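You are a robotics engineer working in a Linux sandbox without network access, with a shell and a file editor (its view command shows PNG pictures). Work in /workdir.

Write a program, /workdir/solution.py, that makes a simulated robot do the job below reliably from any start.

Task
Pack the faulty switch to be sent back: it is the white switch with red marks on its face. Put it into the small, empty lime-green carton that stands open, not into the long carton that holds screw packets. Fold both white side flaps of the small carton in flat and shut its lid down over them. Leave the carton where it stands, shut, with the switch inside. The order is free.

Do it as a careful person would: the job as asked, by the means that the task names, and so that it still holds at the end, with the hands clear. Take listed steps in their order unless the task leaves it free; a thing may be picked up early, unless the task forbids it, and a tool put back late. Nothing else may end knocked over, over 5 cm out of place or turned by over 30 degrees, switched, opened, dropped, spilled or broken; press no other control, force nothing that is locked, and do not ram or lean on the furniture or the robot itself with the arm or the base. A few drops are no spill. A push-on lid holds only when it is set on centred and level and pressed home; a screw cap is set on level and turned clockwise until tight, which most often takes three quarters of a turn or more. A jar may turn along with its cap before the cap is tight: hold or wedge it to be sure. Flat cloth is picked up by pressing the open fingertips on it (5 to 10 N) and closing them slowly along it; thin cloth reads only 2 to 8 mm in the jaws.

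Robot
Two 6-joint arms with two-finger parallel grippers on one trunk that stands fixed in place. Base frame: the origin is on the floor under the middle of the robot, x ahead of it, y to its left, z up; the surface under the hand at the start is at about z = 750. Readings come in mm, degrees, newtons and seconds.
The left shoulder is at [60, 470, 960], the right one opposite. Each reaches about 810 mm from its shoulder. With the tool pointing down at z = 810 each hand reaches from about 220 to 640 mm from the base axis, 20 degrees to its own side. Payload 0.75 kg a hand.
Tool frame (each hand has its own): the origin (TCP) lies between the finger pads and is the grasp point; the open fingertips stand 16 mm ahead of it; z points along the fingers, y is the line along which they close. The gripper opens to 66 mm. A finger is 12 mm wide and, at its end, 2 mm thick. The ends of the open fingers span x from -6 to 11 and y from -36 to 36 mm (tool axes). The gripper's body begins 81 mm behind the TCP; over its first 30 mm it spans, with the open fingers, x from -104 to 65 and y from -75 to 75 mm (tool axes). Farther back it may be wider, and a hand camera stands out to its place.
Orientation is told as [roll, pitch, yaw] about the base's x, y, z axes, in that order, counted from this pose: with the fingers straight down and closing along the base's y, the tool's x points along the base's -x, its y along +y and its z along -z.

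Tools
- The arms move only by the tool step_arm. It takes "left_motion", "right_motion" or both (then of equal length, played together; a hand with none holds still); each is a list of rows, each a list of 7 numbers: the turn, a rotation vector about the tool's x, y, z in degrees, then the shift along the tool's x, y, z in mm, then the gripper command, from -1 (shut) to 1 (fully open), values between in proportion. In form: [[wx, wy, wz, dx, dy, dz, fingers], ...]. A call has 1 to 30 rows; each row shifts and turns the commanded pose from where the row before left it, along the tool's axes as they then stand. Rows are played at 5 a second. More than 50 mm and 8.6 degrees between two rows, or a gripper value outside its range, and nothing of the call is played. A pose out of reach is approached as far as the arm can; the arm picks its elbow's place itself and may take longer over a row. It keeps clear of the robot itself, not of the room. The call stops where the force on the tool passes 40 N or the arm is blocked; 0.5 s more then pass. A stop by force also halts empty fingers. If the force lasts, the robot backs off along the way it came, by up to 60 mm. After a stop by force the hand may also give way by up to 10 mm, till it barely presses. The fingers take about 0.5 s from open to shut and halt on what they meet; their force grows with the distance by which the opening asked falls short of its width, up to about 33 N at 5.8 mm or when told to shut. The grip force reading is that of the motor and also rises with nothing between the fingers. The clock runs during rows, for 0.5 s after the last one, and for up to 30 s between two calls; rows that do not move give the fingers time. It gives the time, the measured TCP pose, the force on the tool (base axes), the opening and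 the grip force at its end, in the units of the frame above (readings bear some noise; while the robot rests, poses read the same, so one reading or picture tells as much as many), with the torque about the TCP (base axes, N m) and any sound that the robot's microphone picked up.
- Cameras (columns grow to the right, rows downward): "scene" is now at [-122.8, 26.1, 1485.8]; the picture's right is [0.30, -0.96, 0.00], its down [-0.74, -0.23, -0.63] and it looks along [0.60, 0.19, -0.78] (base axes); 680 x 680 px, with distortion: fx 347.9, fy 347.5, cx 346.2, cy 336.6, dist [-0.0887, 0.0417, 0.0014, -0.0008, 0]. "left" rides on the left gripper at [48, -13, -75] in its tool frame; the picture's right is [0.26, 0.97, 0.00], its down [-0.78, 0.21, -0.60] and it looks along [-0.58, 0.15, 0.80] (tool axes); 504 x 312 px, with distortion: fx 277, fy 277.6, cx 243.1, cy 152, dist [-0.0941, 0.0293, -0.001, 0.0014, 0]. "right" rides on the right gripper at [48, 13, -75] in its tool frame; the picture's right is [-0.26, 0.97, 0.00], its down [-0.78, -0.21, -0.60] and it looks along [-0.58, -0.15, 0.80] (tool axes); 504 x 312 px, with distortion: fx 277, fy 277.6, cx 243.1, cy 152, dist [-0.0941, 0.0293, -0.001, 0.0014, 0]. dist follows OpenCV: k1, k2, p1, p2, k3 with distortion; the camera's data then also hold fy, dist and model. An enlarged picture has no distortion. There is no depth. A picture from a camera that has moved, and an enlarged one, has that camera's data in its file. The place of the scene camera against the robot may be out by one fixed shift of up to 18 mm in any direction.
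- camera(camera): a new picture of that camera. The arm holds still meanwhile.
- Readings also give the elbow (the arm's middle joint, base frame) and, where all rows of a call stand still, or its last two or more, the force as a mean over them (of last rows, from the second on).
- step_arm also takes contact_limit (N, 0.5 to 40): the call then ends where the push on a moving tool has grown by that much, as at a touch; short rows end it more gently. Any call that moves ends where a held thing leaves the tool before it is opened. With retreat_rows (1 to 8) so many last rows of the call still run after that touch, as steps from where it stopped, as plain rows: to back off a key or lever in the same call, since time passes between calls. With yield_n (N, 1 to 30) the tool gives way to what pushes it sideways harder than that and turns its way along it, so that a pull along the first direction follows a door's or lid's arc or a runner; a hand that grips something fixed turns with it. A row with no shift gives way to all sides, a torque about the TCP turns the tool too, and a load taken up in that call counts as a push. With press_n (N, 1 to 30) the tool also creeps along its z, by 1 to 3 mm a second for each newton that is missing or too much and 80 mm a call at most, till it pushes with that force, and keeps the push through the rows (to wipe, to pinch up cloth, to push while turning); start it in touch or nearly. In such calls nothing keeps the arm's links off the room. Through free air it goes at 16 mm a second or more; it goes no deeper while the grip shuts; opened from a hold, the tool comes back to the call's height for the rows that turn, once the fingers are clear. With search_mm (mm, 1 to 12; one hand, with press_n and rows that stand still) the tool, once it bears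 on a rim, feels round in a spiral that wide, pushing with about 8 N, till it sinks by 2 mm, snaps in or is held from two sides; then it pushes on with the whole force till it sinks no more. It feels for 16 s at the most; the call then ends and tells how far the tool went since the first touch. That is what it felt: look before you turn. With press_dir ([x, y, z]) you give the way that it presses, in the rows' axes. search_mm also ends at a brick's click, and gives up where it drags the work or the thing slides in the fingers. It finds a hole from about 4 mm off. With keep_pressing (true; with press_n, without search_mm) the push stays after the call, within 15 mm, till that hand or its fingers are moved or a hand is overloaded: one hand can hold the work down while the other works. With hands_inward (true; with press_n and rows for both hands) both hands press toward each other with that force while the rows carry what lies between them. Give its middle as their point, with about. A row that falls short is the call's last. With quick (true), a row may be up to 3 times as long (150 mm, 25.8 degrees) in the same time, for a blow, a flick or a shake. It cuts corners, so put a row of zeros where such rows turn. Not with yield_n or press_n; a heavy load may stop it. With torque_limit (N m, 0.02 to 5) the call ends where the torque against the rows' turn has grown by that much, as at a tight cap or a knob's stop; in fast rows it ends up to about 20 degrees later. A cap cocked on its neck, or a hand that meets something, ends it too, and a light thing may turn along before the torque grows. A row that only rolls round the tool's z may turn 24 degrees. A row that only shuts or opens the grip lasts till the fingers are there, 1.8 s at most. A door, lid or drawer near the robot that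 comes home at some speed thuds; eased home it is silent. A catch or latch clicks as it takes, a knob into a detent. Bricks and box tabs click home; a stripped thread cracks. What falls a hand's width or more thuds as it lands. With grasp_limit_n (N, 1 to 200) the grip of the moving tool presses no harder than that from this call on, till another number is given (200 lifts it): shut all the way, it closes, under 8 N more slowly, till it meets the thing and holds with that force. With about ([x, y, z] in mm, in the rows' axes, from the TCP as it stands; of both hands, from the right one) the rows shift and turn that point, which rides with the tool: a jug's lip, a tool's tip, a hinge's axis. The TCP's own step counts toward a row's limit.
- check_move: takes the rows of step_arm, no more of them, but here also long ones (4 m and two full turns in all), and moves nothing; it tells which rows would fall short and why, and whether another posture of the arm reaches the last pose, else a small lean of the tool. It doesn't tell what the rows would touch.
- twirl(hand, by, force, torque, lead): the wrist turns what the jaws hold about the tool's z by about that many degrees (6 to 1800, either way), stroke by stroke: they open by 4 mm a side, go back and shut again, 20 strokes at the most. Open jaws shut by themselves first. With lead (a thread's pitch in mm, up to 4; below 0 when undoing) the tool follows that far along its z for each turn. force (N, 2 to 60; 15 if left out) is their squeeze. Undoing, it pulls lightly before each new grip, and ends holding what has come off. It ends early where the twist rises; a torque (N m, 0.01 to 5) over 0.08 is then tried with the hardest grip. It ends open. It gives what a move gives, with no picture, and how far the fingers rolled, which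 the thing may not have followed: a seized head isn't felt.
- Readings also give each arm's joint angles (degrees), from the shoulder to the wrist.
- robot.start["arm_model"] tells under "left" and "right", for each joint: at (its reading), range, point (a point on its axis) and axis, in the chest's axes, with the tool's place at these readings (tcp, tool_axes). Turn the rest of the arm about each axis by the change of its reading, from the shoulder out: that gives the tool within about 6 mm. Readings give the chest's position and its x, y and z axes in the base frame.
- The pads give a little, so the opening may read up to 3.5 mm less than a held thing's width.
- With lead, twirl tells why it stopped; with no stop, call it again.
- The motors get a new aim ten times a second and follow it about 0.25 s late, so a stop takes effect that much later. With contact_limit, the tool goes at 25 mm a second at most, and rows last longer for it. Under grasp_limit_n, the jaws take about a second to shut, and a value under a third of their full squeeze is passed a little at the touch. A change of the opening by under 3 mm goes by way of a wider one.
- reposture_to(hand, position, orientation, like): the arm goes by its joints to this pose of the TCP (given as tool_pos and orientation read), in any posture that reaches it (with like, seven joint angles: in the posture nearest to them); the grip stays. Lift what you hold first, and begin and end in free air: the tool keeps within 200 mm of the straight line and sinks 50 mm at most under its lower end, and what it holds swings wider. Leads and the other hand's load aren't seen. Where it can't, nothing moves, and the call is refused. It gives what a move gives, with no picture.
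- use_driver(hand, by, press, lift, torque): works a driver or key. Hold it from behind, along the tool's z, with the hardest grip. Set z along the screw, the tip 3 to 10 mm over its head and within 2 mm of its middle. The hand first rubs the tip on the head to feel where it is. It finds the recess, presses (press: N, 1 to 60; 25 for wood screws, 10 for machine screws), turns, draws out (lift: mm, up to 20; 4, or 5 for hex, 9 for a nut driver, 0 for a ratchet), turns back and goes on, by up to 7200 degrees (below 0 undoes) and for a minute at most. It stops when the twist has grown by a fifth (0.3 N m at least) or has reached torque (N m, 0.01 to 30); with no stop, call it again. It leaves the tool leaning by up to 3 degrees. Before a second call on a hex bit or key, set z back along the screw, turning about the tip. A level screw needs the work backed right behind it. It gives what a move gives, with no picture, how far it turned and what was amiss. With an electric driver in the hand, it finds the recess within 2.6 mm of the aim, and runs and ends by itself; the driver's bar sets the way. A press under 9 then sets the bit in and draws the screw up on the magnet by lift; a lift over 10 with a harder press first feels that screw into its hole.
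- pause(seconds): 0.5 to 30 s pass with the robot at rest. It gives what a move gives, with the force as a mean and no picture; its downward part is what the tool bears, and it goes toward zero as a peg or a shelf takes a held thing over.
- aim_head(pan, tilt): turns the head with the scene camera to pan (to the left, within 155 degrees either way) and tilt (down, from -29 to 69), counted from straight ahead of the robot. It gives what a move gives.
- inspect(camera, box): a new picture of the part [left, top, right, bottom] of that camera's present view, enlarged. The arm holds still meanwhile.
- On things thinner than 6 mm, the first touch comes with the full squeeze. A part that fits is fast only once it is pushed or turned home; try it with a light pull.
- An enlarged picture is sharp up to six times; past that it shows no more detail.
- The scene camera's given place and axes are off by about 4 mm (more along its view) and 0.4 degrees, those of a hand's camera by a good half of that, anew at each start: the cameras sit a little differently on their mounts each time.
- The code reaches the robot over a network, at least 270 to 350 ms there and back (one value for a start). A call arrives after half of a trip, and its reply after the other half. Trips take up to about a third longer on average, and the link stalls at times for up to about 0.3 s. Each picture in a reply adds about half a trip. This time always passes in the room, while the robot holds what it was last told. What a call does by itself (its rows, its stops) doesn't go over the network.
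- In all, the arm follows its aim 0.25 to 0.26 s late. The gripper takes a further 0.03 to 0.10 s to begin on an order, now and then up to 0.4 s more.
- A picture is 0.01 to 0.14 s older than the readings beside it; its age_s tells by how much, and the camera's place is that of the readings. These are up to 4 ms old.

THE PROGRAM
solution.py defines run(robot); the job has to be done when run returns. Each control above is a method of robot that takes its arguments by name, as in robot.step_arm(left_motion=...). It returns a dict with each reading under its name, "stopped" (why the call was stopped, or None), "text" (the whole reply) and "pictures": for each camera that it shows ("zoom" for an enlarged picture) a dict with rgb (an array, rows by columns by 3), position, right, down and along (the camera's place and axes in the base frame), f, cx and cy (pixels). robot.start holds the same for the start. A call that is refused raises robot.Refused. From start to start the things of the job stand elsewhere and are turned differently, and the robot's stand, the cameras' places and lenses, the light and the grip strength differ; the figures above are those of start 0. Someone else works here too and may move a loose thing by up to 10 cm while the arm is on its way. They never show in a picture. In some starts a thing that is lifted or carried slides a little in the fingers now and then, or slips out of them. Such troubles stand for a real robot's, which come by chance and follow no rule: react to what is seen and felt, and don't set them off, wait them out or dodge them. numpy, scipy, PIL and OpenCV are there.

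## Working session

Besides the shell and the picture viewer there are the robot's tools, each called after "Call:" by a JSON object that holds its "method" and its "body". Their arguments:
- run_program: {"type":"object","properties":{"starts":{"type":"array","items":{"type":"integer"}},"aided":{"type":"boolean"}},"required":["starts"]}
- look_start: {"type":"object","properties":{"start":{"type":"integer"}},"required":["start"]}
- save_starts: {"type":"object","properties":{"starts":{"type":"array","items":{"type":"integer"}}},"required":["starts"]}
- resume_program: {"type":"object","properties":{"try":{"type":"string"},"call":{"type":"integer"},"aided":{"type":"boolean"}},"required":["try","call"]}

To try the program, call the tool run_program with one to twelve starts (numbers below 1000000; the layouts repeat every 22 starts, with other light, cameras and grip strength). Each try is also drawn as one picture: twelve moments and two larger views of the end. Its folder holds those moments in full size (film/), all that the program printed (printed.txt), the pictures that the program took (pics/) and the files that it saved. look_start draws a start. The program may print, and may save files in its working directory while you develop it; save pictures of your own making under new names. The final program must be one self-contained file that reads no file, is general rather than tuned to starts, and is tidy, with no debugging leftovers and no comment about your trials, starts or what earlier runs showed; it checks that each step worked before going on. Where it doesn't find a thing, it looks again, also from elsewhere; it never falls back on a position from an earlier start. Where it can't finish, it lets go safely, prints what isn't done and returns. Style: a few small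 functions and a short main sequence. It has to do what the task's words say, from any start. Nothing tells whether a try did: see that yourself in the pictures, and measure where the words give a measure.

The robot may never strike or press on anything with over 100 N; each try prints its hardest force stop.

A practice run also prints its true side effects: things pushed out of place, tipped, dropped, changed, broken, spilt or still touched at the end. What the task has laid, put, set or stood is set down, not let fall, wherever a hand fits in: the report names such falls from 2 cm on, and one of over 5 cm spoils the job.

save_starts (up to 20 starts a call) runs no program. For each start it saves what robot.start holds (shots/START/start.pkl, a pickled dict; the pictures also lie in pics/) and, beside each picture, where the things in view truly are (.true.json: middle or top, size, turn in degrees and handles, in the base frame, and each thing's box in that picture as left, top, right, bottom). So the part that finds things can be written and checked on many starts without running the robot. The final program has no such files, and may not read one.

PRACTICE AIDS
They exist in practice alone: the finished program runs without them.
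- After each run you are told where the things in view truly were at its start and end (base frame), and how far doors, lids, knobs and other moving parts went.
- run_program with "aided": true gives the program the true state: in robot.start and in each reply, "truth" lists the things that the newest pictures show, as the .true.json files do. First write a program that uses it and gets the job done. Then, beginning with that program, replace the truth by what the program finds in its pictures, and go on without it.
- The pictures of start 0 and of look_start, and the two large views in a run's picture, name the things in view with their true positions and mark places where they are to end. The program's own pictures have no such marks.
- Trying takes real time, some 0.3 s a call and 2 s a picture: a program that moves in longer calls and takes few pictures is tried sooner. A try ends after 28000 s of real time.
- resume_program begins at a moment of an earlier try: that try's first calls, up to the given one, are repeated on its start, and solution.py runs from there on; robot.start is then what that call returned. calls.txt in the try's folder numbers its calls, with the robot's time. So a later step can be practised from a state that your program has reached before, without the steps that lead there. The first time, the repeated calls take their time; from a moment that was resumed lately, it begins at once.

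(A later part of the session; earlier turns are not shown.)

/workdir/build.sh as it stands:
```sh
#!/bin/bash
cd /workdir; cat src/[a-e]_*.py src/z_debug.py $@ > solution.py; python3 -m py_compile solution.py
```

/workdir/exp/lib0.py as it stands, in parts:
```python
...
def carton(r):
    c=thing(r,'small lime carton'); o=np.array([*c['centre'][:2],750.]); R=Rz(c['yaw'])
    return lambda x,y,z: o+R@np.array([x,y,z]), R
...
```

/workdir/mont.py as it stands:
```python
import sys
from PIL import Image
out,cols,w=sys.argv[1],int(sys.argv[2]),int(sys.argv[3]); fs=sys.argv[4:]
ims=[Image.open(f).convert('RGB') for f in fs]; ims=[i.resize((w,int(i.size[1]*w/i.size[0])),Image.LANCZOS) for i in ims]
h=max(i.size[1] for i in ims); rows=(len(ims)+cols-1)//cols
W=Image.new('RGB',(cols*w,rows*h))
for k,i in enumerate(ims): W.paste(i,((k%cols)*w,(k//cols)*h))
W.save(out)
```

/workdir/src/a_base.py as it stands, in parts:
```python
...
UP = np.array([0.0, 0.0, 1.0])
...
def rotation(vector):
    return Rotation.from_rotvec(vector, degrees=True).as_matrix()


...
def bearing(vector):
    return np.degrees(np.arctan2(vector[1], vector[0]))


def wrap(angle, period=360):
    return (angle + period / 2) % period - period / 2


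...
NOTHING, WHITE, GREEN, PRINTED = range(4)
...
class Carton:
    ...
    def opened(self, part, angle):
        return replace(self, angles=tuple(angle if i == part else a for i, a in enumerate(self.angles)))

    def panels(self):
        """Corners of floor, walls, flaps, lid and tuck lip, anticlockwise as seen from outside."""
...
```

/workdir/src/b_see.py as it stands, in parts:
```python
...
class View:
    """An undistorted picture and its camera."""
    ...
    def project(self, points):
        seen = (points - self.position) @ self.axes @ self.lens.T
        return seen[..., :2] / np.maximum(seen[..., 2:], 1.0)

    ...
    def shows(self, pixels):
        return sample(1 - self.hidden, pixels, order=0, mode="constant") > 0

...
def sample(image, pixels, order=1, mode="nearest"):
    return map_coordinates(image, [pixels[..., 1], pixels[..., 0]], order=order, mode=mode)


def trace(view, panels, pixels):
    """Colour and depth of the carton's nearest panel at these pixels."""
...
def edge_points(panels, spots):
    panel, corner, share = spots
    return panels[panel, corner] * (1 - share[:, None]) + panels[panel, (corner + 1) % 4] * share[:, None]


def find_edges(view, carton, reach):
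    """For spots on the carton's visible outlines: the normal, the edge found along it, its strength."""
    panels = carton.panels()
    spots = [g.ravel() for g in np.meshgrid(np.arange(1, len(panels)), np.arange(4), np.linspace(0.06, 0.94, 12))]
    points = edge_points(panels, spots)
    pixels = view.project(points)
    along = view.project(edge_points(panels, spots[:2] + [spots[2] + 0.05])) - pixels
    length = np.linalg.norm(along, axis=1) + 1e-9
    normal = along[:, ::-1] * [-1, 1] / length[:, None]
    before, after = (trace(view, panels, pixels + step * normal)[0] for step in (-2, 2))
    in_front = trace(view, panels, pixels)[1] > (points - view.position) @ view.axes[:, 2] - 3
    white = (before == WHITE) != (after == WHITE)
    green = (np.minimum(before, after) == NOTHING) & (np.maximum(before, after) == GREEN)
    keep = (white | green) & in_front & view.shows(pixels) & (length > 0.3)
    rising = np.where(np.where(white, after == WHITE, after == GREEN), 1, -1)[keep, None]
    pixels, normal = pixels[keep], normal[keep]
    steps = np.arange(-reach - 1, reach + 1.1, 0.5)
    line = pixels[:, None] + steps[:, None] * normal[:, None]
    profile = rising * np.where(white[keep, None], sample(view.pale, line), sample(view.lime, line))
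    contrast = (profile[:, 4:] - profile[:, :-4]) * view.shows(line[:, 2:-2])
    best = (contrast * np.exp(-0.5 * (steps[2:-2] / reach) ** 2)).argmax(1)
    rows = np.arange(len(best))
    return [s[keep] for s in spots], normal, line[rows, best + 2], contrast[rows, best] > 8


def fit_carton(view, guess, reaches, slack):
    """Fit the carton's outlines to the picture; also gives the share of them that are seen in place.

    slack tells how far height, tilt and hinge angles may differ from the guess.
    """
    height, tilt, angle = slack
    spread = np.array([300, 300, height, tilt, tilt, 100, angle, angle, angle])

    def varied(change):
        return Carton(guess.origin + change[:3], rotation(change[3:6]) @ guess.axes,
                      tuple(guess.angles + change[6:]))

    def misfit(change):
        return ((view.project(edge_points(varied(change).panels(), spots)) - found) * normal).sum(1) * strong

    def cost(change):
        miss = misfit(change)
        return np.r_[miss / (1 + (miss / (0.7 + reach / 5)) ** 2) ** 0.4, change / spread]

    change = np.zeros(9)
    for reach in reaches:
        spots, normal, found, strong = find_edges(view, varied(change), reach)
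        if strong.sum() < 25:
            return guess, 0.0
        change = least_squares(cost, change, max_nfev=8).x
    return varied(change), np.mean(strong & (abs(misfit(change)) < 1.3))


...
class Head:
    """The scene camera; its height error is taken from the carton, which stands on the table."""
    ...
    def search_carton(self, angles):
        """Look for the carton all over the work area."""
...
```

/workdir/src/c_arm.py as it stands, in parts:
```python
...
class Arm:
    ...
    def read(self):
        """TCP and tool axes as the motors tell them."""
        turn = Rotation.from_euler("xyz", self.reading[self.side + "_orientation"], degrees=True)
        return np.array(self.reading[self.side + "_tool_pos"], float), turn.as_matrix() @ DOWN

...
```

```bash
cd /workdir && head -48 runs/009_start6/log.txt | cut -c1-150; ls runs/009_start6/pics | grep png | head -30
```

```text
play r 4.0 travel<park [ 346 -473 1062    1    1    0] err [-4.2 -3.   1.9] Fz -9.9 gap 65.9   T [284 105 782] -101 0 [130 130 130.2] sw [420 -26 758]
play l 6.5 travel<park [ 351  472 1056    0    0    0] err [ 1.3  2.5 -3.9] Fz 6.2 gap 65.9   T [284 105 782] -101 0 [130 130 130.2] sw [420 -26 758] 
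scene [283.7 107.4 752.3] -100.7 [129.5 130.4 130.8] 0.96
play r 15.7 travel<sight [ 228  -31 1011    1    0   69] err [-1.4  1.1  0.8] Fz -8.8 gap 65.9   T [284 105 782] -101 0 [130 130 130.2] sw [420 -26 75
sight 0.85 shift [2.5 5.7 1.9] turn [-3.6 -1.7 -0.1]
play r 20.9 travel<park [ 348 -470 1060    0    1    0] err [-1.9  0.4  0.1] Fz -9.6 gap 65.9   T [284 105 782] -101 0 [130 130 130.2] sw [420 -26 758
play l 24.0 travel<sight [ 207  234 1011    1    0  -58] err [ 2.1 -0.9  1.1] Fz -3.6 gap 65.9   T [284 105 782] -101 0 [130 130 130.2] sw [420 -26 75
sight 0.95 shift [ 2.3 -8.1 -4. ] turn [-1.1 -3.1 -1.2]
play l 27.9 travel<park [ 349  470 1064    0   -1    0] err [-1.  -0.3  3.9] Fz -7.9 gap 65.9   T [284 105 782] -101 0 [130 130 130.2] sw [420 -26 758
play l 31.9 travel<park [ 349  470 1061    0   -1    0] err [-0.9  0.2  1.2] Fz 5.0 gap 65.9   T [284 105 782] -101 0 [130 130 130.2] sw [420 -26 758]
play r 35.8 travel<survey [373 -80 969   1   0  51] err [-1.2  1.2 -0.6] Fz -6.7 gap 65.9   T [284 105 782] -101 0 [130 130 130.2] sw [420 -26 758] 83
spot Switch(foot=array([419.9, -22.7, 750. ]), yaw=np.float64(-97.65602437235842))
carrier right 47.14786124705681 37.91292224344962
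play l 42.8 travel<park [ 349  469 1060    0    0    0] err [-0.7 -0.9  0. ] Fz 5.0 gap 65.9   T [284 105 782] -101 0 [130 130 130.2] sw [420 -26 758]
play r 44.2 travel<survey [375 -76 971   0   0  51] err [-1.1  1.2  1.4] Fz -2.4 gap 65.9   T [284 105 782] -101 0 [130 130 130.2] sw [420 -26 758] 83
spot Switch(foot=array([420. , -22.8, 750. ]), yaw=np.float64(-97.74193465892787))
play r 50.9 travel<pick_up [ 440 -139  923   -8   36  -97] err [-3.5  1.3 -0.4] Fz 5.9 gap 51.9   T [284 105 782] -101 0 [130 130 130.2] sw [420 -26 7
play r 52.6 travel<pick_up [429 -71 831  -7  36 -97] err [-0.5  0.4  1.2] Fz 3.6 gap 51.9   T [284 105 782] -101 0 [130 130 130.2] sw [420 -26 758] 83
spot Switch(foot=array([429.2, -20.9, 749.1]), yaw=np.float64(-99.39276610119288))
play r 56.2 rise<travel [ 450 -174  972   -8   37  -97] err [ 0.6 -0.2  2. ] Fz -8.9 gap 51.9   T [284 105 782] -101 0 [130 130 130.2] sw [420 -26 758
play r 62.0 travel<pick_up [ 458 -151  968   -7   32   66] err [ 1.2 -0.8 -2.5] Fz -1.7 gap 51.9   T [284 105 782] -101 0 [130 130 130.2] sw [420 -26 
play r 64.5 travel<pick_up [436 -63 832  -7  32  81] err [-2.4 -1.7  3.3] Fz 3.6 gap 51.9   T [284 105 782] -101 0 [130 130 130.2] sw [420 -26 758] 83
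play r 65.8 travel<pick_up [438 -61 829  -7  32  80] err [-0.4  0.9 -0.5] Fz 3.7 gap 51.9   T [284 105 782] -101 0 [130 130 130.2] sw [420 -26 758] 83
spot Switch(foot=array([426.7, -20.7, 751.5]), yaw=np.float64(-99.77999965404955))
play r 69.4 rise<travel [ 460 -146  971   -7   32   81] err [3.6 1.9 1.2] Fz -9.0 gap 51.9   T [284 105 782] -101 0 [130 130 130.2] sw [420 -26 758] 8
play r 75.2 travel<pick_up [ 452 -170  971   -6   36  -86] err [-0.2  0.9  0.5] Fz 0.6 gap 51.9   T [284 105 782] -101 0 [130 130 130.2] sw [420 -26 7
play r 78.0 travel<pick_up [ 433  -70  827   -6   36 -100] err [-1.4  0.  -5. ] Fz 4.3 gap 51.9   T [284 105 782] -101 0 [130 130 130.2] sw [420 -26 7
play r 79.3 travel<pick_up [433 -68 831  -6  37 -99] err [-1.2  1.3 -0.8] Fz -6.0 gap 51.9   T [284 105 782] -101 0 [130 130 130.2] sw [420 -26 758] 8
spot Switch(foot=array([430.4, -22.4, 754.1]), yaw=np.float64(-100.61917225717639))
play r 82.9 rise<travel [ 449 -174  971   -6   37 -100] err [-0.8 -1.5  1.1] Fz -9.1 gap 51.9   T [284 105 782] -101 0 [130 130 130.2] sw [420 -26 758
play r 88.7 travel<pick_up [ 455 -174  968   -5   36   65] err [ 2.5 -0.7 -1.6] Fz -0.3 gap 51.9   T [284 105 782] -101 0 [130 130 130.2] sw [420 -26 
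play r 91.2 travel<pick_up [436 -72 833  -5  37  80] err [-1.8 -0.8 -0.9] Fz 3.6 gap 51.9   T [284 105 782] -101 0 [130 130 130.2] sw [420 -26 758] 83
spot Switch(foot=array([428.5, -20.5, 749.1]), yaw=np.float64(-99.90953052695892))
play r 94.3 pick_up<pack_switch [434 -38 796  -7  32  80] err [1.7 1.3 2.4] Fz 4.0 gap 51.9   T [284 105 782] -101 0 [130 130 130.2] sw [420 -26 758] 
play r 95.6 pick_up<pack_switch [433 -39 794  -7  31  80] err [ 0.4  0.9 -0.1] Fz 3.6 gap 51.9   T [284 105 782] -101 0 [130 130 130.2] sw [420 -26 75
spot Switch(foot=array([426. , -19.3, 753.2]), yaw=np.float64(-99.51716742039746))
play r 99.4 rise<travel [ 455 -147  970   -6   31   80] err [ 0.2 -0.6  0.3] Fz -8.6 gap 51.9   T [284 105 782] -101 0 [130 130 130.2] sw [420 -26 758
play r 103.2 travel<park [ 349 -473 1060    1    1    0] err [-1.3 -3.1  0.5] Fz 6.1 gap 51.9   T [284 105 782] -101 0 [130 130 130.2] sw [420 -26 758
play l 107.2 travel<park [ 350  471 1057   -1    0    0] err [-0.1  0.9 -2.8] Fz 0.4 gap 65.9   T [284 105 782] -101 0 [130 130 130.2] sw [420 -26 758
play r 111.1 travel<survey [374 -80 968   1   0  51] err [-0.2  1.1 -1.9] Fz -5.8 gap 65.9   T [284 105 782] -101 0 [130 130 130.2] sw [420 -26 758] 8
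spot Switch(foot=array([420. , -22.4, 750. ]), yaw=np.float64(-97.87477519351192))
carrier right 47.48425076509157 37.91292224344962
play l 119.5 travel<park [ 348  471 1063    1    0    0] err [-1.9  0.7  3.2] Fz -5.7 gap 65.9   T [284 105 782] -101 0 [130 130 130.2] sw [420 -26 75
play r 120.8 travel<survey [376 -77 971   1   0  51] err [-0.3  0.4  0.9] Fz -7.2 gap 65.9   T [284 105 782] -101 0 [130 130 130.2] sw [420 -26 758] 8
spot Switch(foot=array([419.9, -23.1, 750. ]), yaw=np.float64(-97.5894137947165))
play r 127.8 travel<pick_up [ 441 -139  922   -8   36  -97] err [-2.3  1.6 -1.5] Fz 5.5 gap 51.9   T [284 105 782] -101 0 [130 130 130.2] sw [420 -26 
play r 129.5 travel<pick_up [429 -70 834  -7  36 -97] err [-0.5  1.6  4.2] Fz 2.5 gap 51.9   T [284 105 782] -101 0 [130 130 130.2] sw [420 -26 758] 8
play r 130.8 travel<pick_up [430 -71 830  -7  37 -97] err [-0.1  1.2 -0.3] Fz 5.5 gap 51.9   T [284 105 782] -101 0 [130 130 130.2] sw [420 -26 758] 8
000_left.png
000_right.png
000_scene.png
005_scene.png
006_scene.png
007_zoom.png
010_right.png
014_left.png
017_zoom.png
018_zoom.png
019_zoom.png
020_zoom.png
024_right.png
028_right.png
032_right.png
039_right.png
046_right.png
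052_right.png
056_right.png
060_zoom.png
061_zoom.png
062_zoom.png
064_zoom.png
068_right.png
072_right.png
077_right.png
085_right.png
090_right.png
095_right.png
098_right.png
```

```bash
cd /workdir && ls runs/009_start1/pics | grep zoom.png; python3 mont.py /tmp/m.png 3 520 runs/009_start6/pics/{024,028,032,052,056}_right.png runs/008_start7/pics/041_right.png $(ls runs/009_start1/pics/*zoom.png | tail -3 | head -1) runs/009_start6/pics/006_scene.png runs/009_start6/pics/007_zoom.png
```

```text
007_zoom.png
016_zoom.png
065_zoom.png
085_zoom.png
112_zoom.png
114_zoom.png
116_zoom.png
```

View /tmp/m.png

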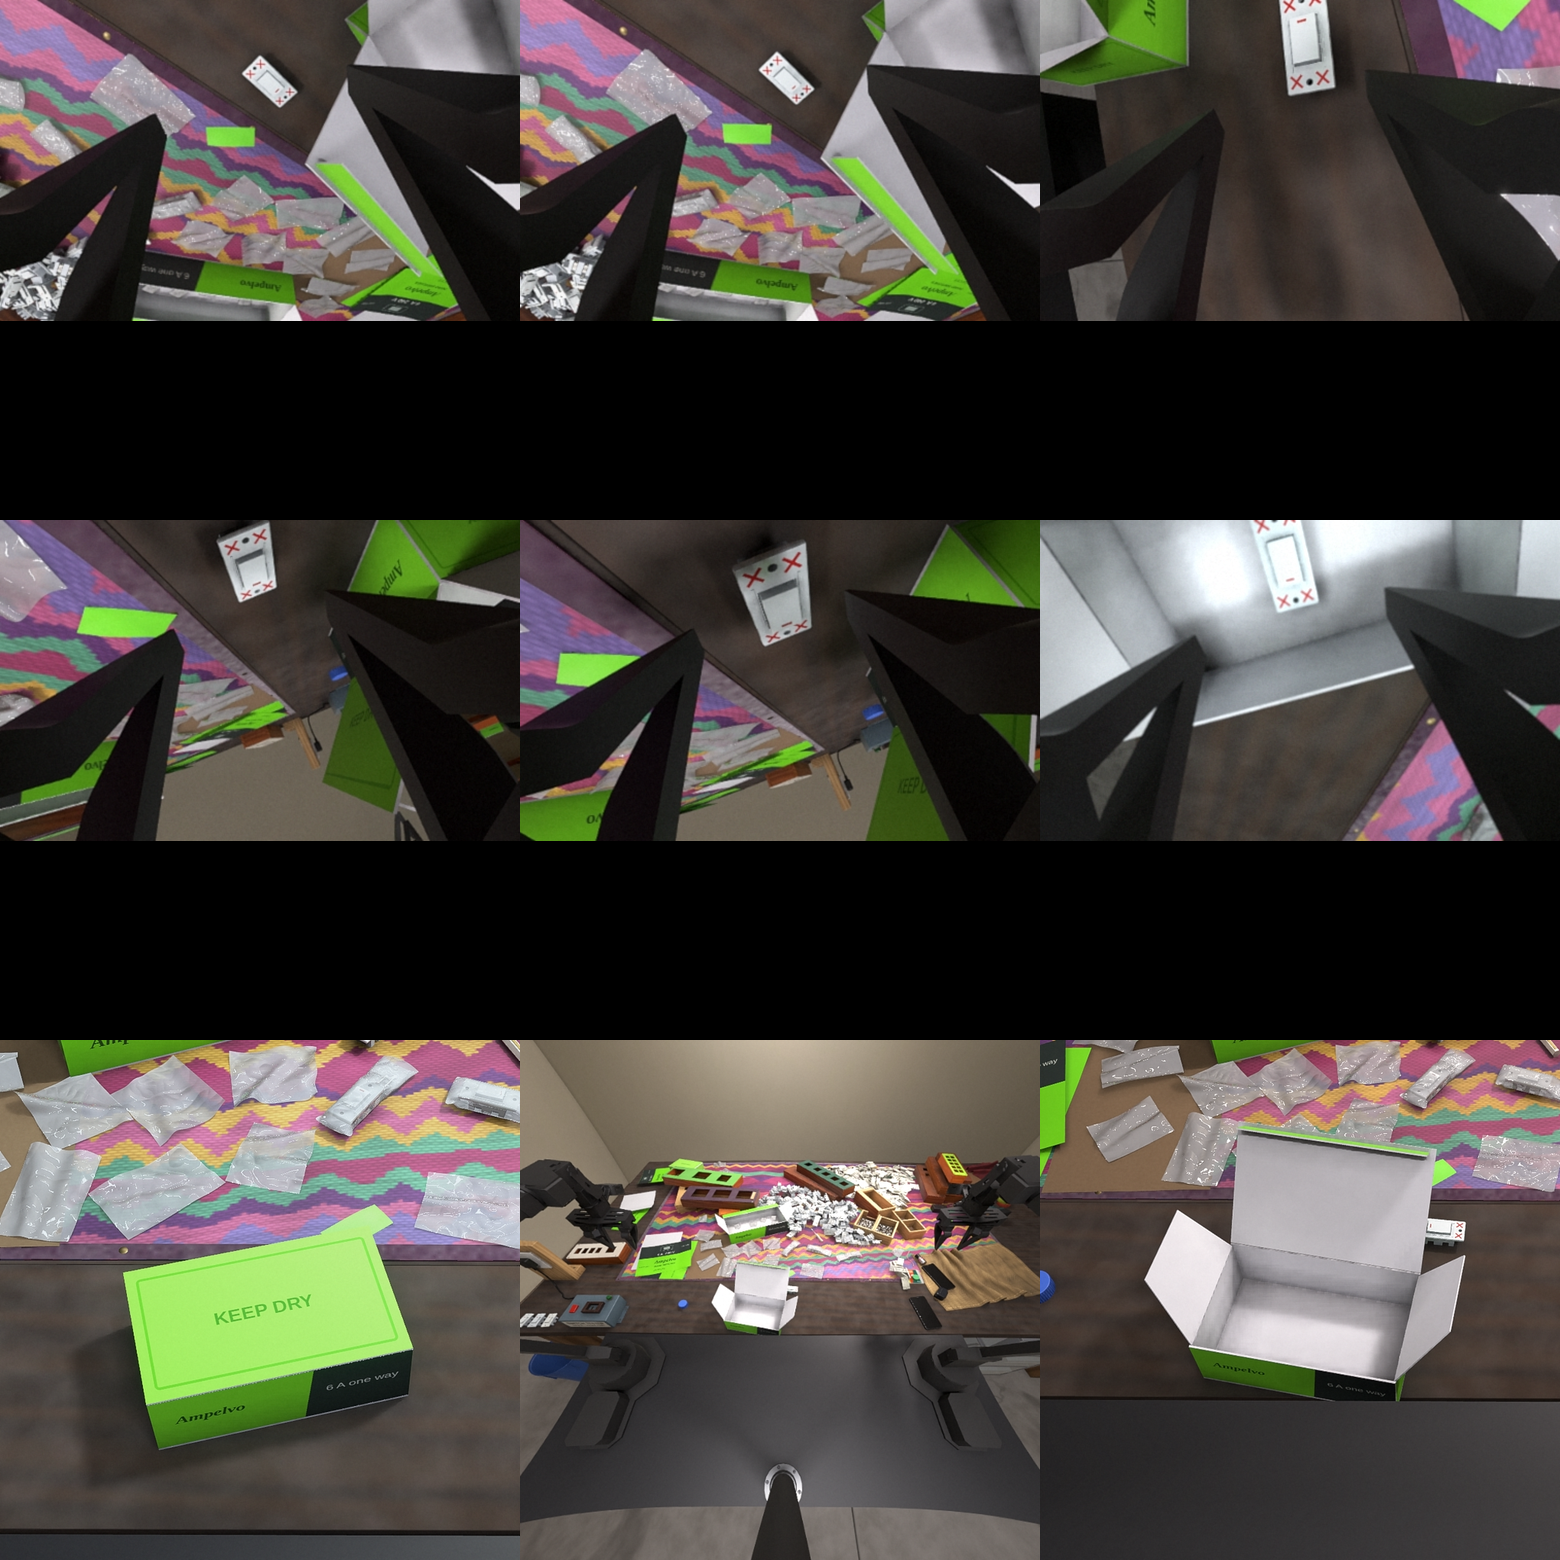

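```bash
cd /workdir && ls shots/5/pics; python3 - <<'E'
import cv2,numpy as np,json,pickle
ims=[]
for s in (5,8,15,18,20,21,27,30,37,22):
    im=cv2.imread(f'shots/{s}/pics/000_scene.png')
    t=json.load(open(f'shots/{s}/pics/000_scene.true.json'))
    t=t if isinstance(t,list) else t.get('things',t)
    b=[x for x in t if x['name']=='small lime carton'][0]['box']
    cx,cy=(b[0]+b[2])//2,(b[1]+b[3])//2
    ims.append(cv2.resize(im[int(cy)-70:int(cy)+70,int(cx)-70:int(cx)+70],(280,280),interpolation=cv2.INTER_CUBIC))
a=np.vstack([np.hstack(ims[:5]),np.hstack(ims[5:])])
b=np.hstack([cv2.resize(cv2.imread(f'runs/008_start7/sight0{i}.png'),(700,433)) for i in (1,3)])
cv2.imwrite('/tmp/m.png',np.vstack([a,b]))
E
```

```text
000_left.json
000_left.png
000_left.true.json
000_right.json
000_right.png
000_right.true.json
000_scene.json
000_scene.png
000_scene.true.json
```

View /tmp/m.png

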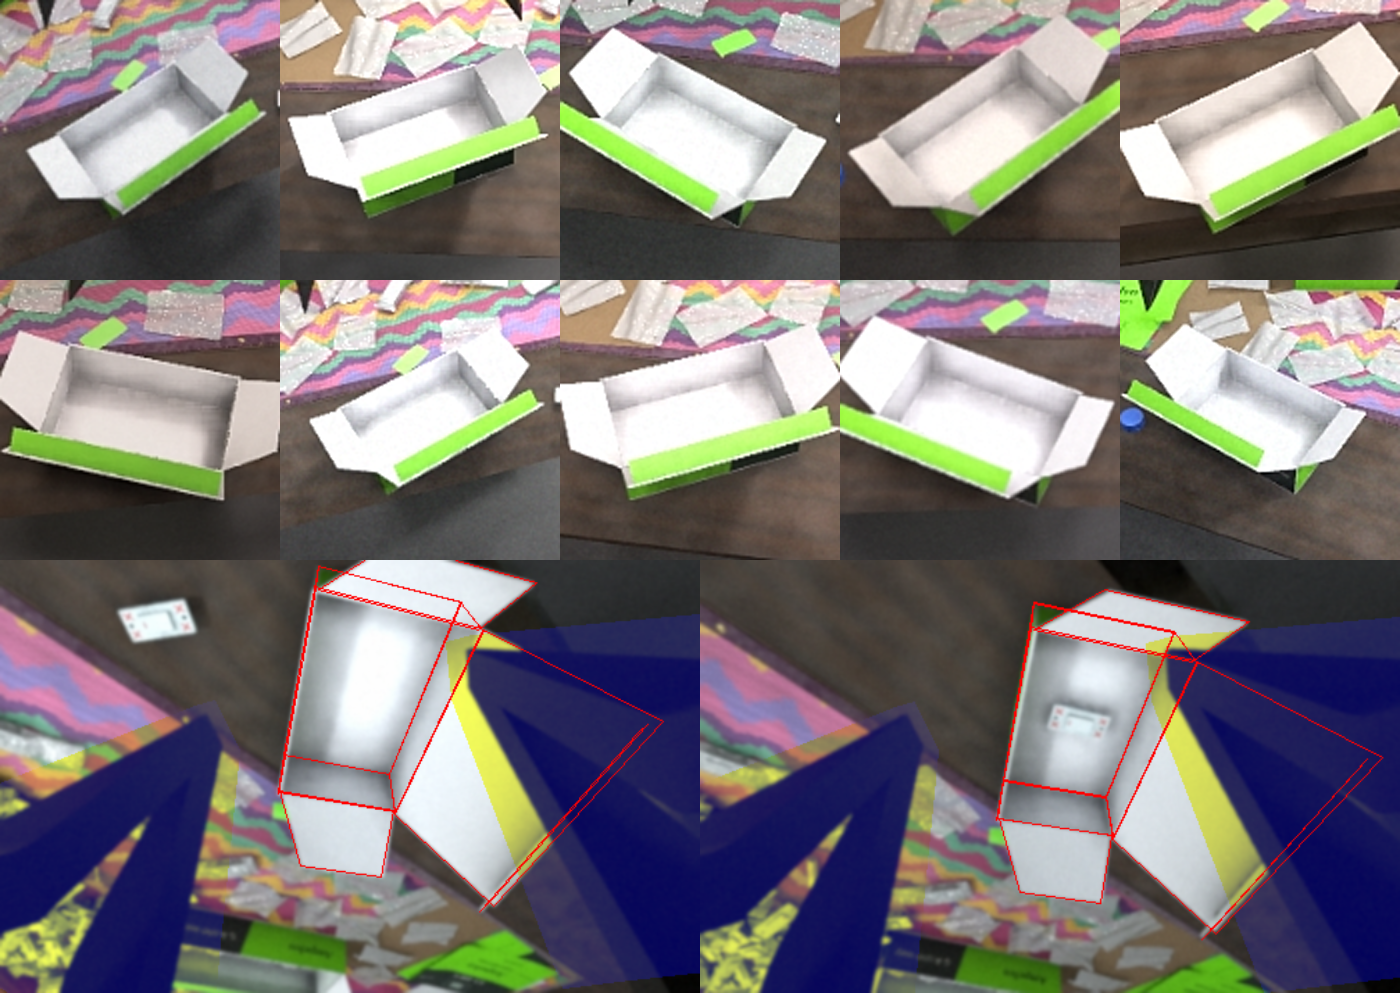

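```bash
cd /workdir && cat > t1.py <<'E'
import pickle,json,time,sys
exec(open('src/a_base.py').read()+open('src/b_see.py').read())
np.set_printoptions(precision=1,suppress=True,linewidth=200)
def note(k,v,s,c,al): print(np.round(al).astype(int) if np.isfinite(al).all() else al,end=' ')
for s in map(int,sys.argv[1:]):
    d=pickle.load(open(f'shots/{s}/start.pkl','rb')); g={x['name']:x for x in json.load(open(f'shots/{s}/pics/000_scene.true.json'))['things']}
    c=g['small lime carton']; v=View(d['pictures']['scene']); t=time.time()
    h=Head.__new__(Head); h.look=lambda:v
    f=h.search_carton([Carton(np.zeros(3),np.eye(3))])
    print(s,*([(f.origin-c['centre'])[:2],round(wrap(bearing(f.axes[:,0])-c['yaw']),1)] if f else [None]),round(time.time()-t,1))
E
python3 t1.py $(seq 0 39)
cat > t3.py <<'E'
import pickle,json,time,sys
from PIL import Image
exec(open('src/a_base.py').read()+open('src/b_see.py').read())
np.set_printoptions(precision=1,suppress=True,linewidth=200)
def note(k,v,s,c,al): print(np.round(al),end=' ')
def pic(p):
    d=json.load(open(p+'.json')); d['rgb']=np.array(Image.open(p+'.png').convert('RGB')); return d
for p,o,yaw,dz,ang,part in (('runs/009_start1/pics/112_zoom',[357.3,56.8],-76.4,7.8,(0,0,130),2),('runs/009_start1/pics/085_zoom',[357.3,56.8],-76.4,7.8,(0,0,130),2),('runs/009_start1/pics/085_zoom',[357.3,56.8],-76.4,7.8,(0,130,130),1),('runs/009_start1/pics/065_zoom',[357.3,56.8],-76.4,7.8,(0,130,130),1),('runs/008_start7/pics/111_zoom',[333,-30],31,18.2,(0,0,130),2),('runs/008_start7/pics/088_zoom',[331,-27],31,18.2,(0,130,130),1),('runs/008_start7/pics/066_zoom',[331,-27],31,18.2,(130,130,130),0)):
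    v=View(pic(p)); v.position[2]-=dz; t=time.time()
    c=Carton(np.r_[o,750],rotation(yaw*UP),ang)
    s=locate_carton(v,[c]+[c.opened(part,a) for a in (0,25,60,100,160)],(.3,.1,5))
    print('\n  ',s.origin,round(bearing(s.axes[:,0]),1),np.array(s.angles),round(time.time()-t,1))
E
python3 t3.py
```

```text
[-69 -59 -75 -60 214 -48] 0 [-12.3   2.8] 0.3 1.8
[134 132 130 130 134  64] 1 [-18.6  -2. ] -0.5 2.1
[150 148 145 145 138 145] 2 [-0.9 -2.5] 0.0 2.3
[ 246  256  247  246  251 -192] 3 [1.4 9.9] 0.2 2.1
[185 181 184 185 174 168] 4 [-7.3  3.7] 0.5 1.7
[ 188  188  192  190  -27 -218] 5 [-0.5  4.7] 0.2 1.7
[180 177 180 182 180 -62] 6 [-1.1  5. ] 0.2 1.3
[ 200  206  206  196 -146  200] 7 [-2.   5.2] -1.2 1.5
[-126 -157  186  191 -139  -64] 8 [ 8.  13.8] 0.4 1.7
[220 224 226 222 223 -36] 9 [0.4 1.6] 0.6 1.5
[ 274  264  263  273  277 -199] 10 [1.1 1.3] 0.3 1.4
[172 172 174 174 174 174] 11 [-8.5 -0.7] -0.7 1.5
[222 222 228 225 218 208] 12 [ 4.4 13.7] 0.3 1.4
[130 135 140 128 -94 -45] 13 [-4.   2.2] 0.1 1.5
[176 172 174 176 176 179] 14 [0.6 2.3] -0.7 1.5
[186 186 186 186 -56 -27] 15 [0.6 8.1] -0.5 1.6
[166 168 166 166 168 168] 16 [ 9.  -7.9] -0.1 1.6
[178 181 181 178 185 -50] 17 [ 5.1 -9.4] -0.3 1.4
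[206 208  54 212 216 128] 18 [7.7 4.4] -0.7 1.5
[190 190 164 190 186 -66] 19 [ -8.5 -12.2] 0.0 1.4
[205 204 206 206 178 -98] 20 [-0.1 -3.2] 0.4 1.6
[196 196 193 183 196 172] 21 [4.6 1.3] 0.6 1.7
[ -92  -82  208  -92 -114 -200] 22 [11.2  4.8] -0.6 1.8
[162 168 162 168 168 162] 23 [5.4 1.5] -0.3 2.0
[156 156 152 154 156 156] 24 [-6.7  8. ] 0.0 2.1
[236 229 229 232 162 229] 25 [-4.9 -9.2] -0.1 2.1
[158 148 160 166 164 150] 26 [-12.3   1.7] -0.0 2.0
[220 220 222 -38 220 -46] 27 [13.1  7.3] 0.6 1.9
[166 167 170 166 164 170] 28 [ 3.  -0.8] 0.3 1.5
[ 209  206  209  129 -104  206] 29 [9.4 4.3] -0.6 1.6
[ 190  -89  194  190 -137 -149] 30 [-1.8 13.9] 0.3 1.6
[234 -33 -26 -22 -26 -28] 31 [-3.1  3.9] 0.7 1.4
[264 264 264 264 264 268] 32 [10.4  7.6] 0.5 1.6
[178 180 183 183 186 183] 33 [-7.6  2.9] -1.0 1.3
[238 234 230 238 234 230] 34 [ 7.4 -9.2] 0.2 1.4
[136 138 138 138 138 -40] 35 [9.2 1. ] 0.1 1.4
[174 174 170 168 178 188] 36 [11.7  0.4] -0.3 1.5
[176 177 180 176 176 -36] 37 [ 8.7 -3.4] -0.1 1.6
[160 164 160 164  66 160] 38 [  7.5 -11.6] 0.3 1.3
[172 174 174 172 160 -88] 39 [9.  7.5] -0.3 1.6
[  -8.   72.   22.  -30.  -50.  -26. -200. -210.   72.   72. -112.   22. -258. -241. -290. -280. -216. -190.] 
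   [356.6  55.9 750.3] -76.0 [0.  0.  0.2] 1.9
[ 78. -82. -60. -22. -24.  12.  73.  73. -inf -inf -57. -55. -19. -14. -22. -24.  12.  19.] 
   [359.2  57.6 749.9] -76.6 [  0.    0.  130.1] 1.7
[32. 78. 76. 78. 47. 28. 24. 22. 73. 73. 72. 72. 73. 73. 43. 46. 22. 44.] 
   [359.2  57.6 749.9] -76.6 [  0.    0.  130.1] 1.9
[ 94.  45.  44.  45.  18.  17. 110.  94.  42.  42.  41.  41.  42.  42.  18.  26.  14.  93.] 
   [359.3  57.7 749.9] -76.5 [  0.  131.1 129.1] 1.9
[-142.   84.   29.   27.  -48. -120. -252. -236.   93.   96.   90.   32. -278. -225. -309. -325. -232. -238.] 
   [335.  -34.  749.8] 32.2 [0.  0.  0.3] 1.8
[29. 80. 80. 96. 22. 30. 33. 26. 80. 92. 80. 92. 94. 88. 29. 26. 40. 36.] 
   [333.  -30.3 750. ] 31.1 [  0.   55.4 131.3] 2.3
[  76.  106.  106.  106.  106.   50.   80.  146.  103.  104.  103.  104.  103.  104.  103.  104.   50. -152.] 
   [332.  -27.9 749.8] 31.2 [115.  130.4 131.1] 2.0
```

```bash
cd /workdir && cat > t4.py <<'E'
exec(open('t3.py').read().split("for p,o,yaw")[0])
ims=[]
for p,o,yaw,dz,ang in (('runs/008_start7/pics/066_zoom',[332,-27.9],31.2,18.2,(115,130.4,131.1)),('runs/008_start7/pics/088_zoom',[333,-30.3],31.1,18.2,(0,55.4,131.3))):
    v=View(pic(p)); v.position[2]-=dz
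    c=Carton(np.r_[o,750],rotation(yaw*UP),ang)
    im=np.ascontiguousarray(v.rgb.astype(np.uint8))
    sp,n,f,st=find_edges(v,c,3); px=v.project(edge_points(c.panels(),sp)); ok=st&(abs(((px-f)*n).sum(1))<1.3)
    for q,k in zip(px,ok): cv2.circle(im,tuple(np.round(q).astype(int)),2,(0,0,255) if k else (255,0,0),-1)
    ims.append(im)
cv2.imwrite('/tmp/m.png',np.hstack(ims)[...,::-1])
E
python3 t4.py
```

```text
(no output)
```

View /tmp/m.png

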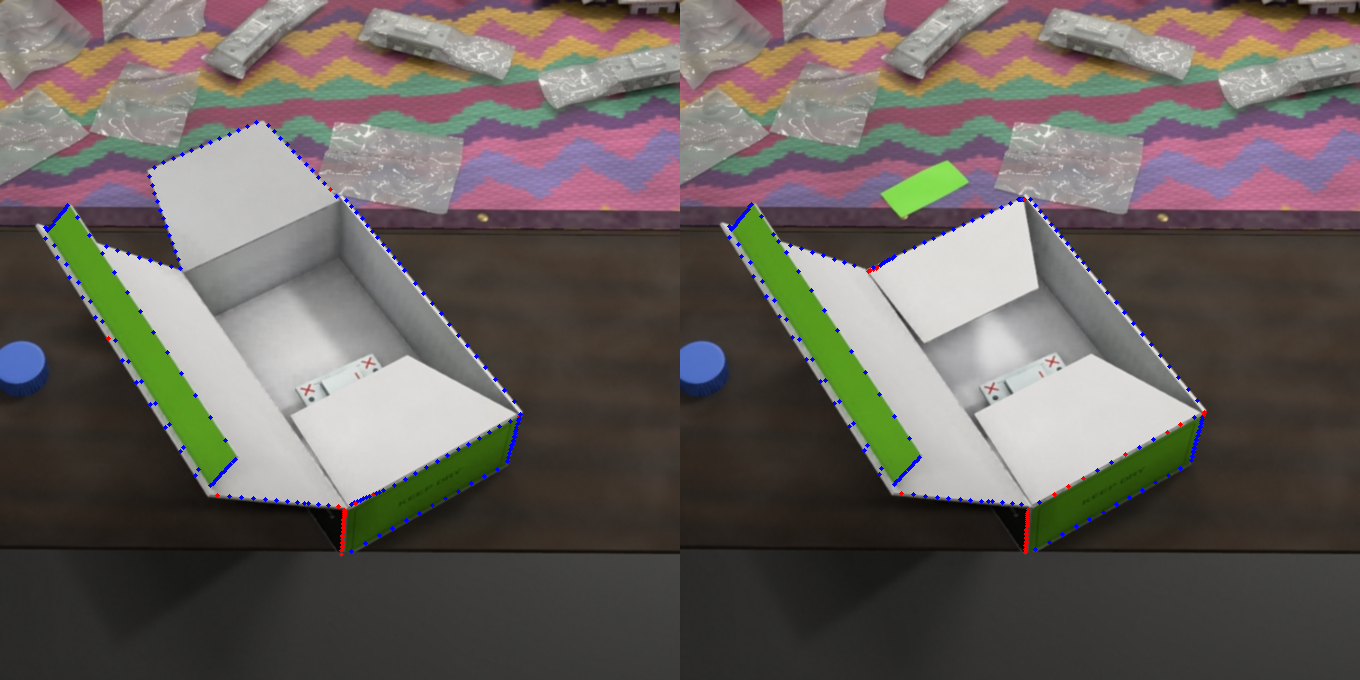

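```bash
cd /workdir && python3 - <<'E'
b=open('src/b_see.py').read()
i=b.index("def find_edges"); j=b.index("def fit_carton")
b=b[:i]+'''def find_edges(view, carton, reach):
    """Spots on the carton's visible outlines, their normals, and the edges found along these.

    Also tells which edges are strong, and which have to show because the colour changes there.
    """
    panels = carton.panels()
    spots = [g.ravel() for g in np.meshgrid(np.arange(1, len(panels)), np.arange(4), np.linspace(0.06, 0.94, 12))]
    points = edge_points(panels, spots)
    pixels = view.project(points)
    along = view.project(edge_points(panels, spots[:2] + [spots[2] + 0.05])) - pixels
    length = np.linalg.norm(along, axis=1) + 1e-9
    normal = along[:, ::-1] * [-1, 1] / length[:, None]
    (before, near), (after, far) = (trace(view, panels, pixels + step * normal) for step in (-2, 2))
    in_front = trace(view, panels, pixels)[1] > (points - view.position) @ view.axes[:, 2] - 3
    white = (before == WHITE) | (after == WHITE)
    gap = np.maximum(near, far) > np.minimum(near, far) + 15
    keep = (((before != after) | (white & gap)) & in_front & view.shows(pixels)
            & (length > 0.3 * np.median(length)))
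    colour = np.where(white, WHITE, GREEN)
    rising = (1 * (after == colour) - (before == colour))[keep, None]
    pixels, normal = pixels[keep], normal[keep]
    steps = np.arange(-reach - 1, reach + 1.1, 0.5)
    line = pixels[:, None] + steps[:, None] * normal[:, None]
    profile = np.where(white[keep, None], sample(view.pale, line), sample(view.lime, line))
    rise = (profile[:, 4:] - profile[:, :-4]) * view.shows(line[:, 2:-2])
    contrast = np.where(rising, rising * rise, abs(rise))
    best = (contrast * np.exp(-0.5 * (steps[2:-2] / reach) ** 2)).argmax(1)
    rows = np.arange(len(best))
    return [s[keep] for s in spots], normal, line[rows, best + 2], contrast[rows, best] > 8, rising[:, 0] != 0


'''+b[j:]
b=b.replace("spots, normal, found, strong = find_edges","spots, normal, found, strong, due = find_edges")
b=b.replace("np.where(strong & (abs(misfit(change)) < 1.3), 1, -1.5).sum()","np.where(strong & (abs(misfit(change)) < 1.3), 1, -0.5 - due).sum()")
open('src/b_see.py','w').write(b)
E
python3 t3.py; python3 t1.py $(seq 0 2 39)
```

```text
[ -25.   74.   42.  -48.  -45.  -31. -238. -240.   74.   74. -102.   48. -275. -256. -279. -282. -250. -234.] 
   [356.6  55.9 750.4] -76.0 [0.  0.  0.2] 2.4
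[ 84. -82. -21. -17.  12.  49.  78.  84. -inf -inf -10. -20. -12. -16.  14.  14.  44.  48.] 
   [359.2  57.6 749.9] -76.6 [  4.   10.2 129.9] 2.2
[20. 84. 78. 56. 20. 26. 20. 20. 78. 84. 75. 78. 56. 56. 20. 32. 10. 24.] 
   [359.2  57.6 749.9] -76.6 [  4.   10.2 129.9] 2.3
[116.  32.  32.  29.  42.  19. 120. 116.  32.  34.  30.  30.  30.  29.  34.  49.  15. 120.] 
   [359.3  57.7 750. ] -76.6 [  4.  131.1 130.3] 2.1
[-129.   86.   16.   18.  -72. -106. -263. -270.  106.  103.   37.   24. -244. -218. -319. -332. -250. -265.] 
   [335.  -34.  749.8] 32.2 [0.  0.  0.3] 1.8
[ 88. 106. 114. 122.  86.  81.  90.  88. 116. 138. 127. 122. 124. 106.  88.  84.  84.  86.] 
   [333.7 -30.5 750.1] 31.5 [ -2.9   3.4 131.9] 1.9
[ 164.  159.  165.   98.   95.  115.  154.  150.  156.  160.  164.  106.   96.   98.   88.  126.  112. -134.] 
   [331.7 -28.7 749.8] 31.4 [ -1.5 132.7 131.7] 1.8
[ -26  -28  -44 -104  238  -24] 0 [-12.2   3.4] 0.3 1.5
[170 172 174 168 170 172] 2 [ 0.4 -2.9] 0.0 1.6
[222 222 220 226 218 205] 4 [-6.8  3.4] 0.5 1.3
[222 222 220 224 224 -28] 6 [-0.4  5.4] 0.3 1.3
[-155 -158  200  210 -180  -30] 8 [ 8.8 13.3] 0.1 1.4
[ 342  352  338  340  338 -190] 10 [2.2 0.6] 0.7 1.3
[246 246 252 248 248 223] 12 [ 3.5 12.7] -0.1 1.3
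[214 215 218 215 225 236] 14 [1.5 2.8] -0.9 1.3
[226 226 228 228 226 226] 16 [ 9.9 -7.1] 0.3 1.5
[244 244 242 111 248 184] 18 [8.6 3.9] -1.0 1.4
[246 247 247 247 241 -78] 20 [ 0.5 -3.5] 0.4 1.4
[ -72  -74  210  -88  -76 -184] 22 [11.7  5.4] -0.5 1.3
[183 183 188 183 183 184] 24 [-7.1  8.5] -0.5 1.4
[198 188 180 196 188 186] 26 [-11.4   2. ] -0.4 1.3
[216 216 216 214 216 214] 28 [ 4.5 -0.6] 0.5 1.3
[ 238  -36  219  214 -162 -146] 30 [-1.4 13.1] 0.2 1.4
[262 270 268 266 268 271] 32 [11.4  7.2] 0.5 1.5
[254 260 242 254 258 218] 34 [ 7.3 -9.4] 0.0 1.3
[216 221 214 214 223 218] 36 [13.8  1. ] -0.1 1.2
[222 221 222 222 -58 224] 38 [ 8.2 -9.7] 0.2 1.2
```

```bash
cd /workdir && python3 - <<'E'
b=open('src/b_see.py').read()
b=b.replace('''    """The best supported fit from these guesses, or None if the picture bears none of them out."""
    fits = [fit_carton(view, guess, reaches, slack) for guess in guesses]
    support, carton = max(fits, key=lambda fit: fit[0], default=(0, None))
''','''    """The best supported fit, in doubt with the first guess's angles; None if none is borne out."""
    def merit(fit):
        return fit[0] - min(15, abs(np.subtract(fit[1].angles, guesses[0].angles)).max())

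    fits = [fit_carton(view, guess, reaches, slack) for guess in guesses]
    support, carton = max(fits, key=merit, default=(0, None))
''')
open('src/b_see.py','w').write(b)
t=open('t4.py').read()
t=t.replace("(('runs/008_start7/pics/066_zoom',[332,-27.9],31.2,18.2,(115,130.4,131.1)),('runs/008_start7/pics/088_zoom',[333,-30.3],31.1,18.2,(0,55.4,131.3)))","(('runs/009_start1/pics/085_zoom',[359.2,57.6],-76.6,7.8,(0,0,129.9)),('runs/008_start7/pics/088_zoom',[333.7,-30.5],31.5,18.2,(0,0,131.9)))").replace("sp,n,f,st=","sp,n,f,st,due=")
open('t4.py','w').write(t)
E
python3 t4.py
```

```text
(no output)
```

View /tmp/m.png

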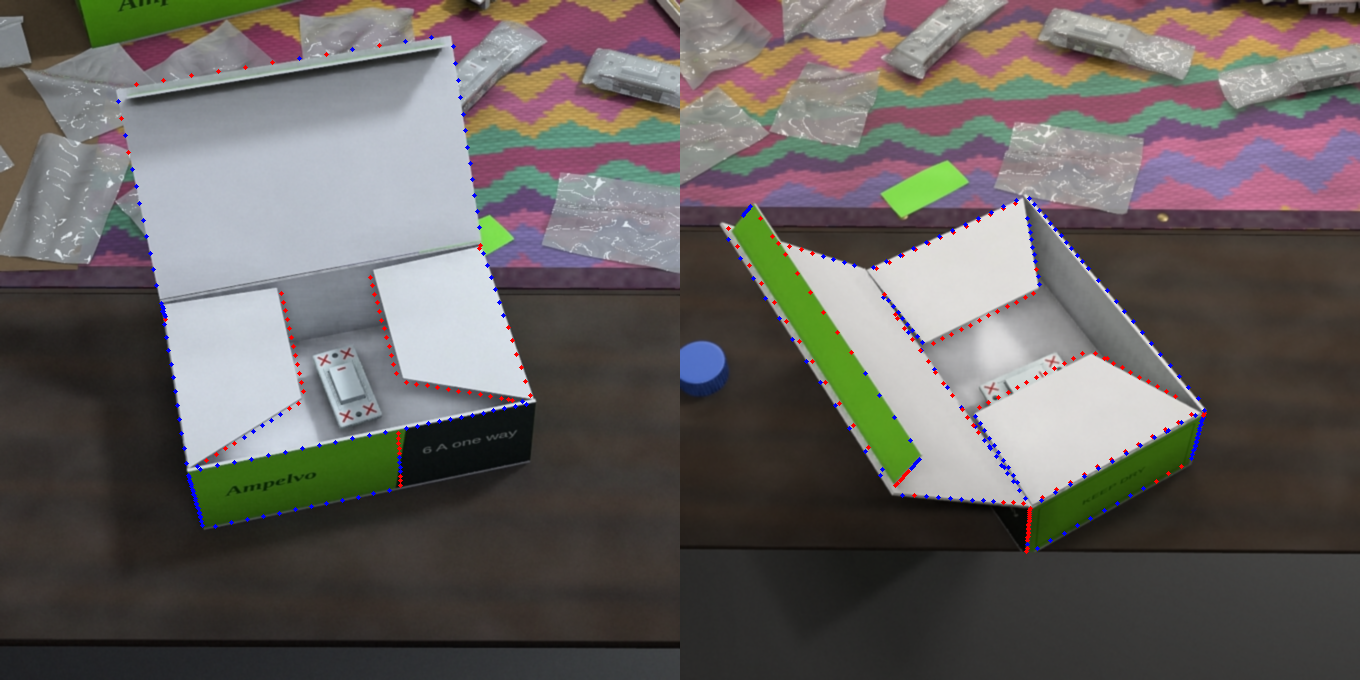

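```bash
cd /workdir && sed -i 's/(4 if part == LID else 15)/(4 if part == LID else 20)/' src/e_job.py && ./build.sh && cat > lg.sh <<'E'
#!/bin/bash
# short view of logs
for d in "$@"; do echo "== $d"; grep -v "^play\|^grip" $d/log.txt | sed 's/\[[-0-9. inf]*\]$//' | cut -c1-170; grep "stopped" $d/log.txt | cut -c1-260; grep "^play" $d/log.txt | tail -1 | cut -c1-200; done
E
chmod +x lg.sh
```

```text
(no output)
```

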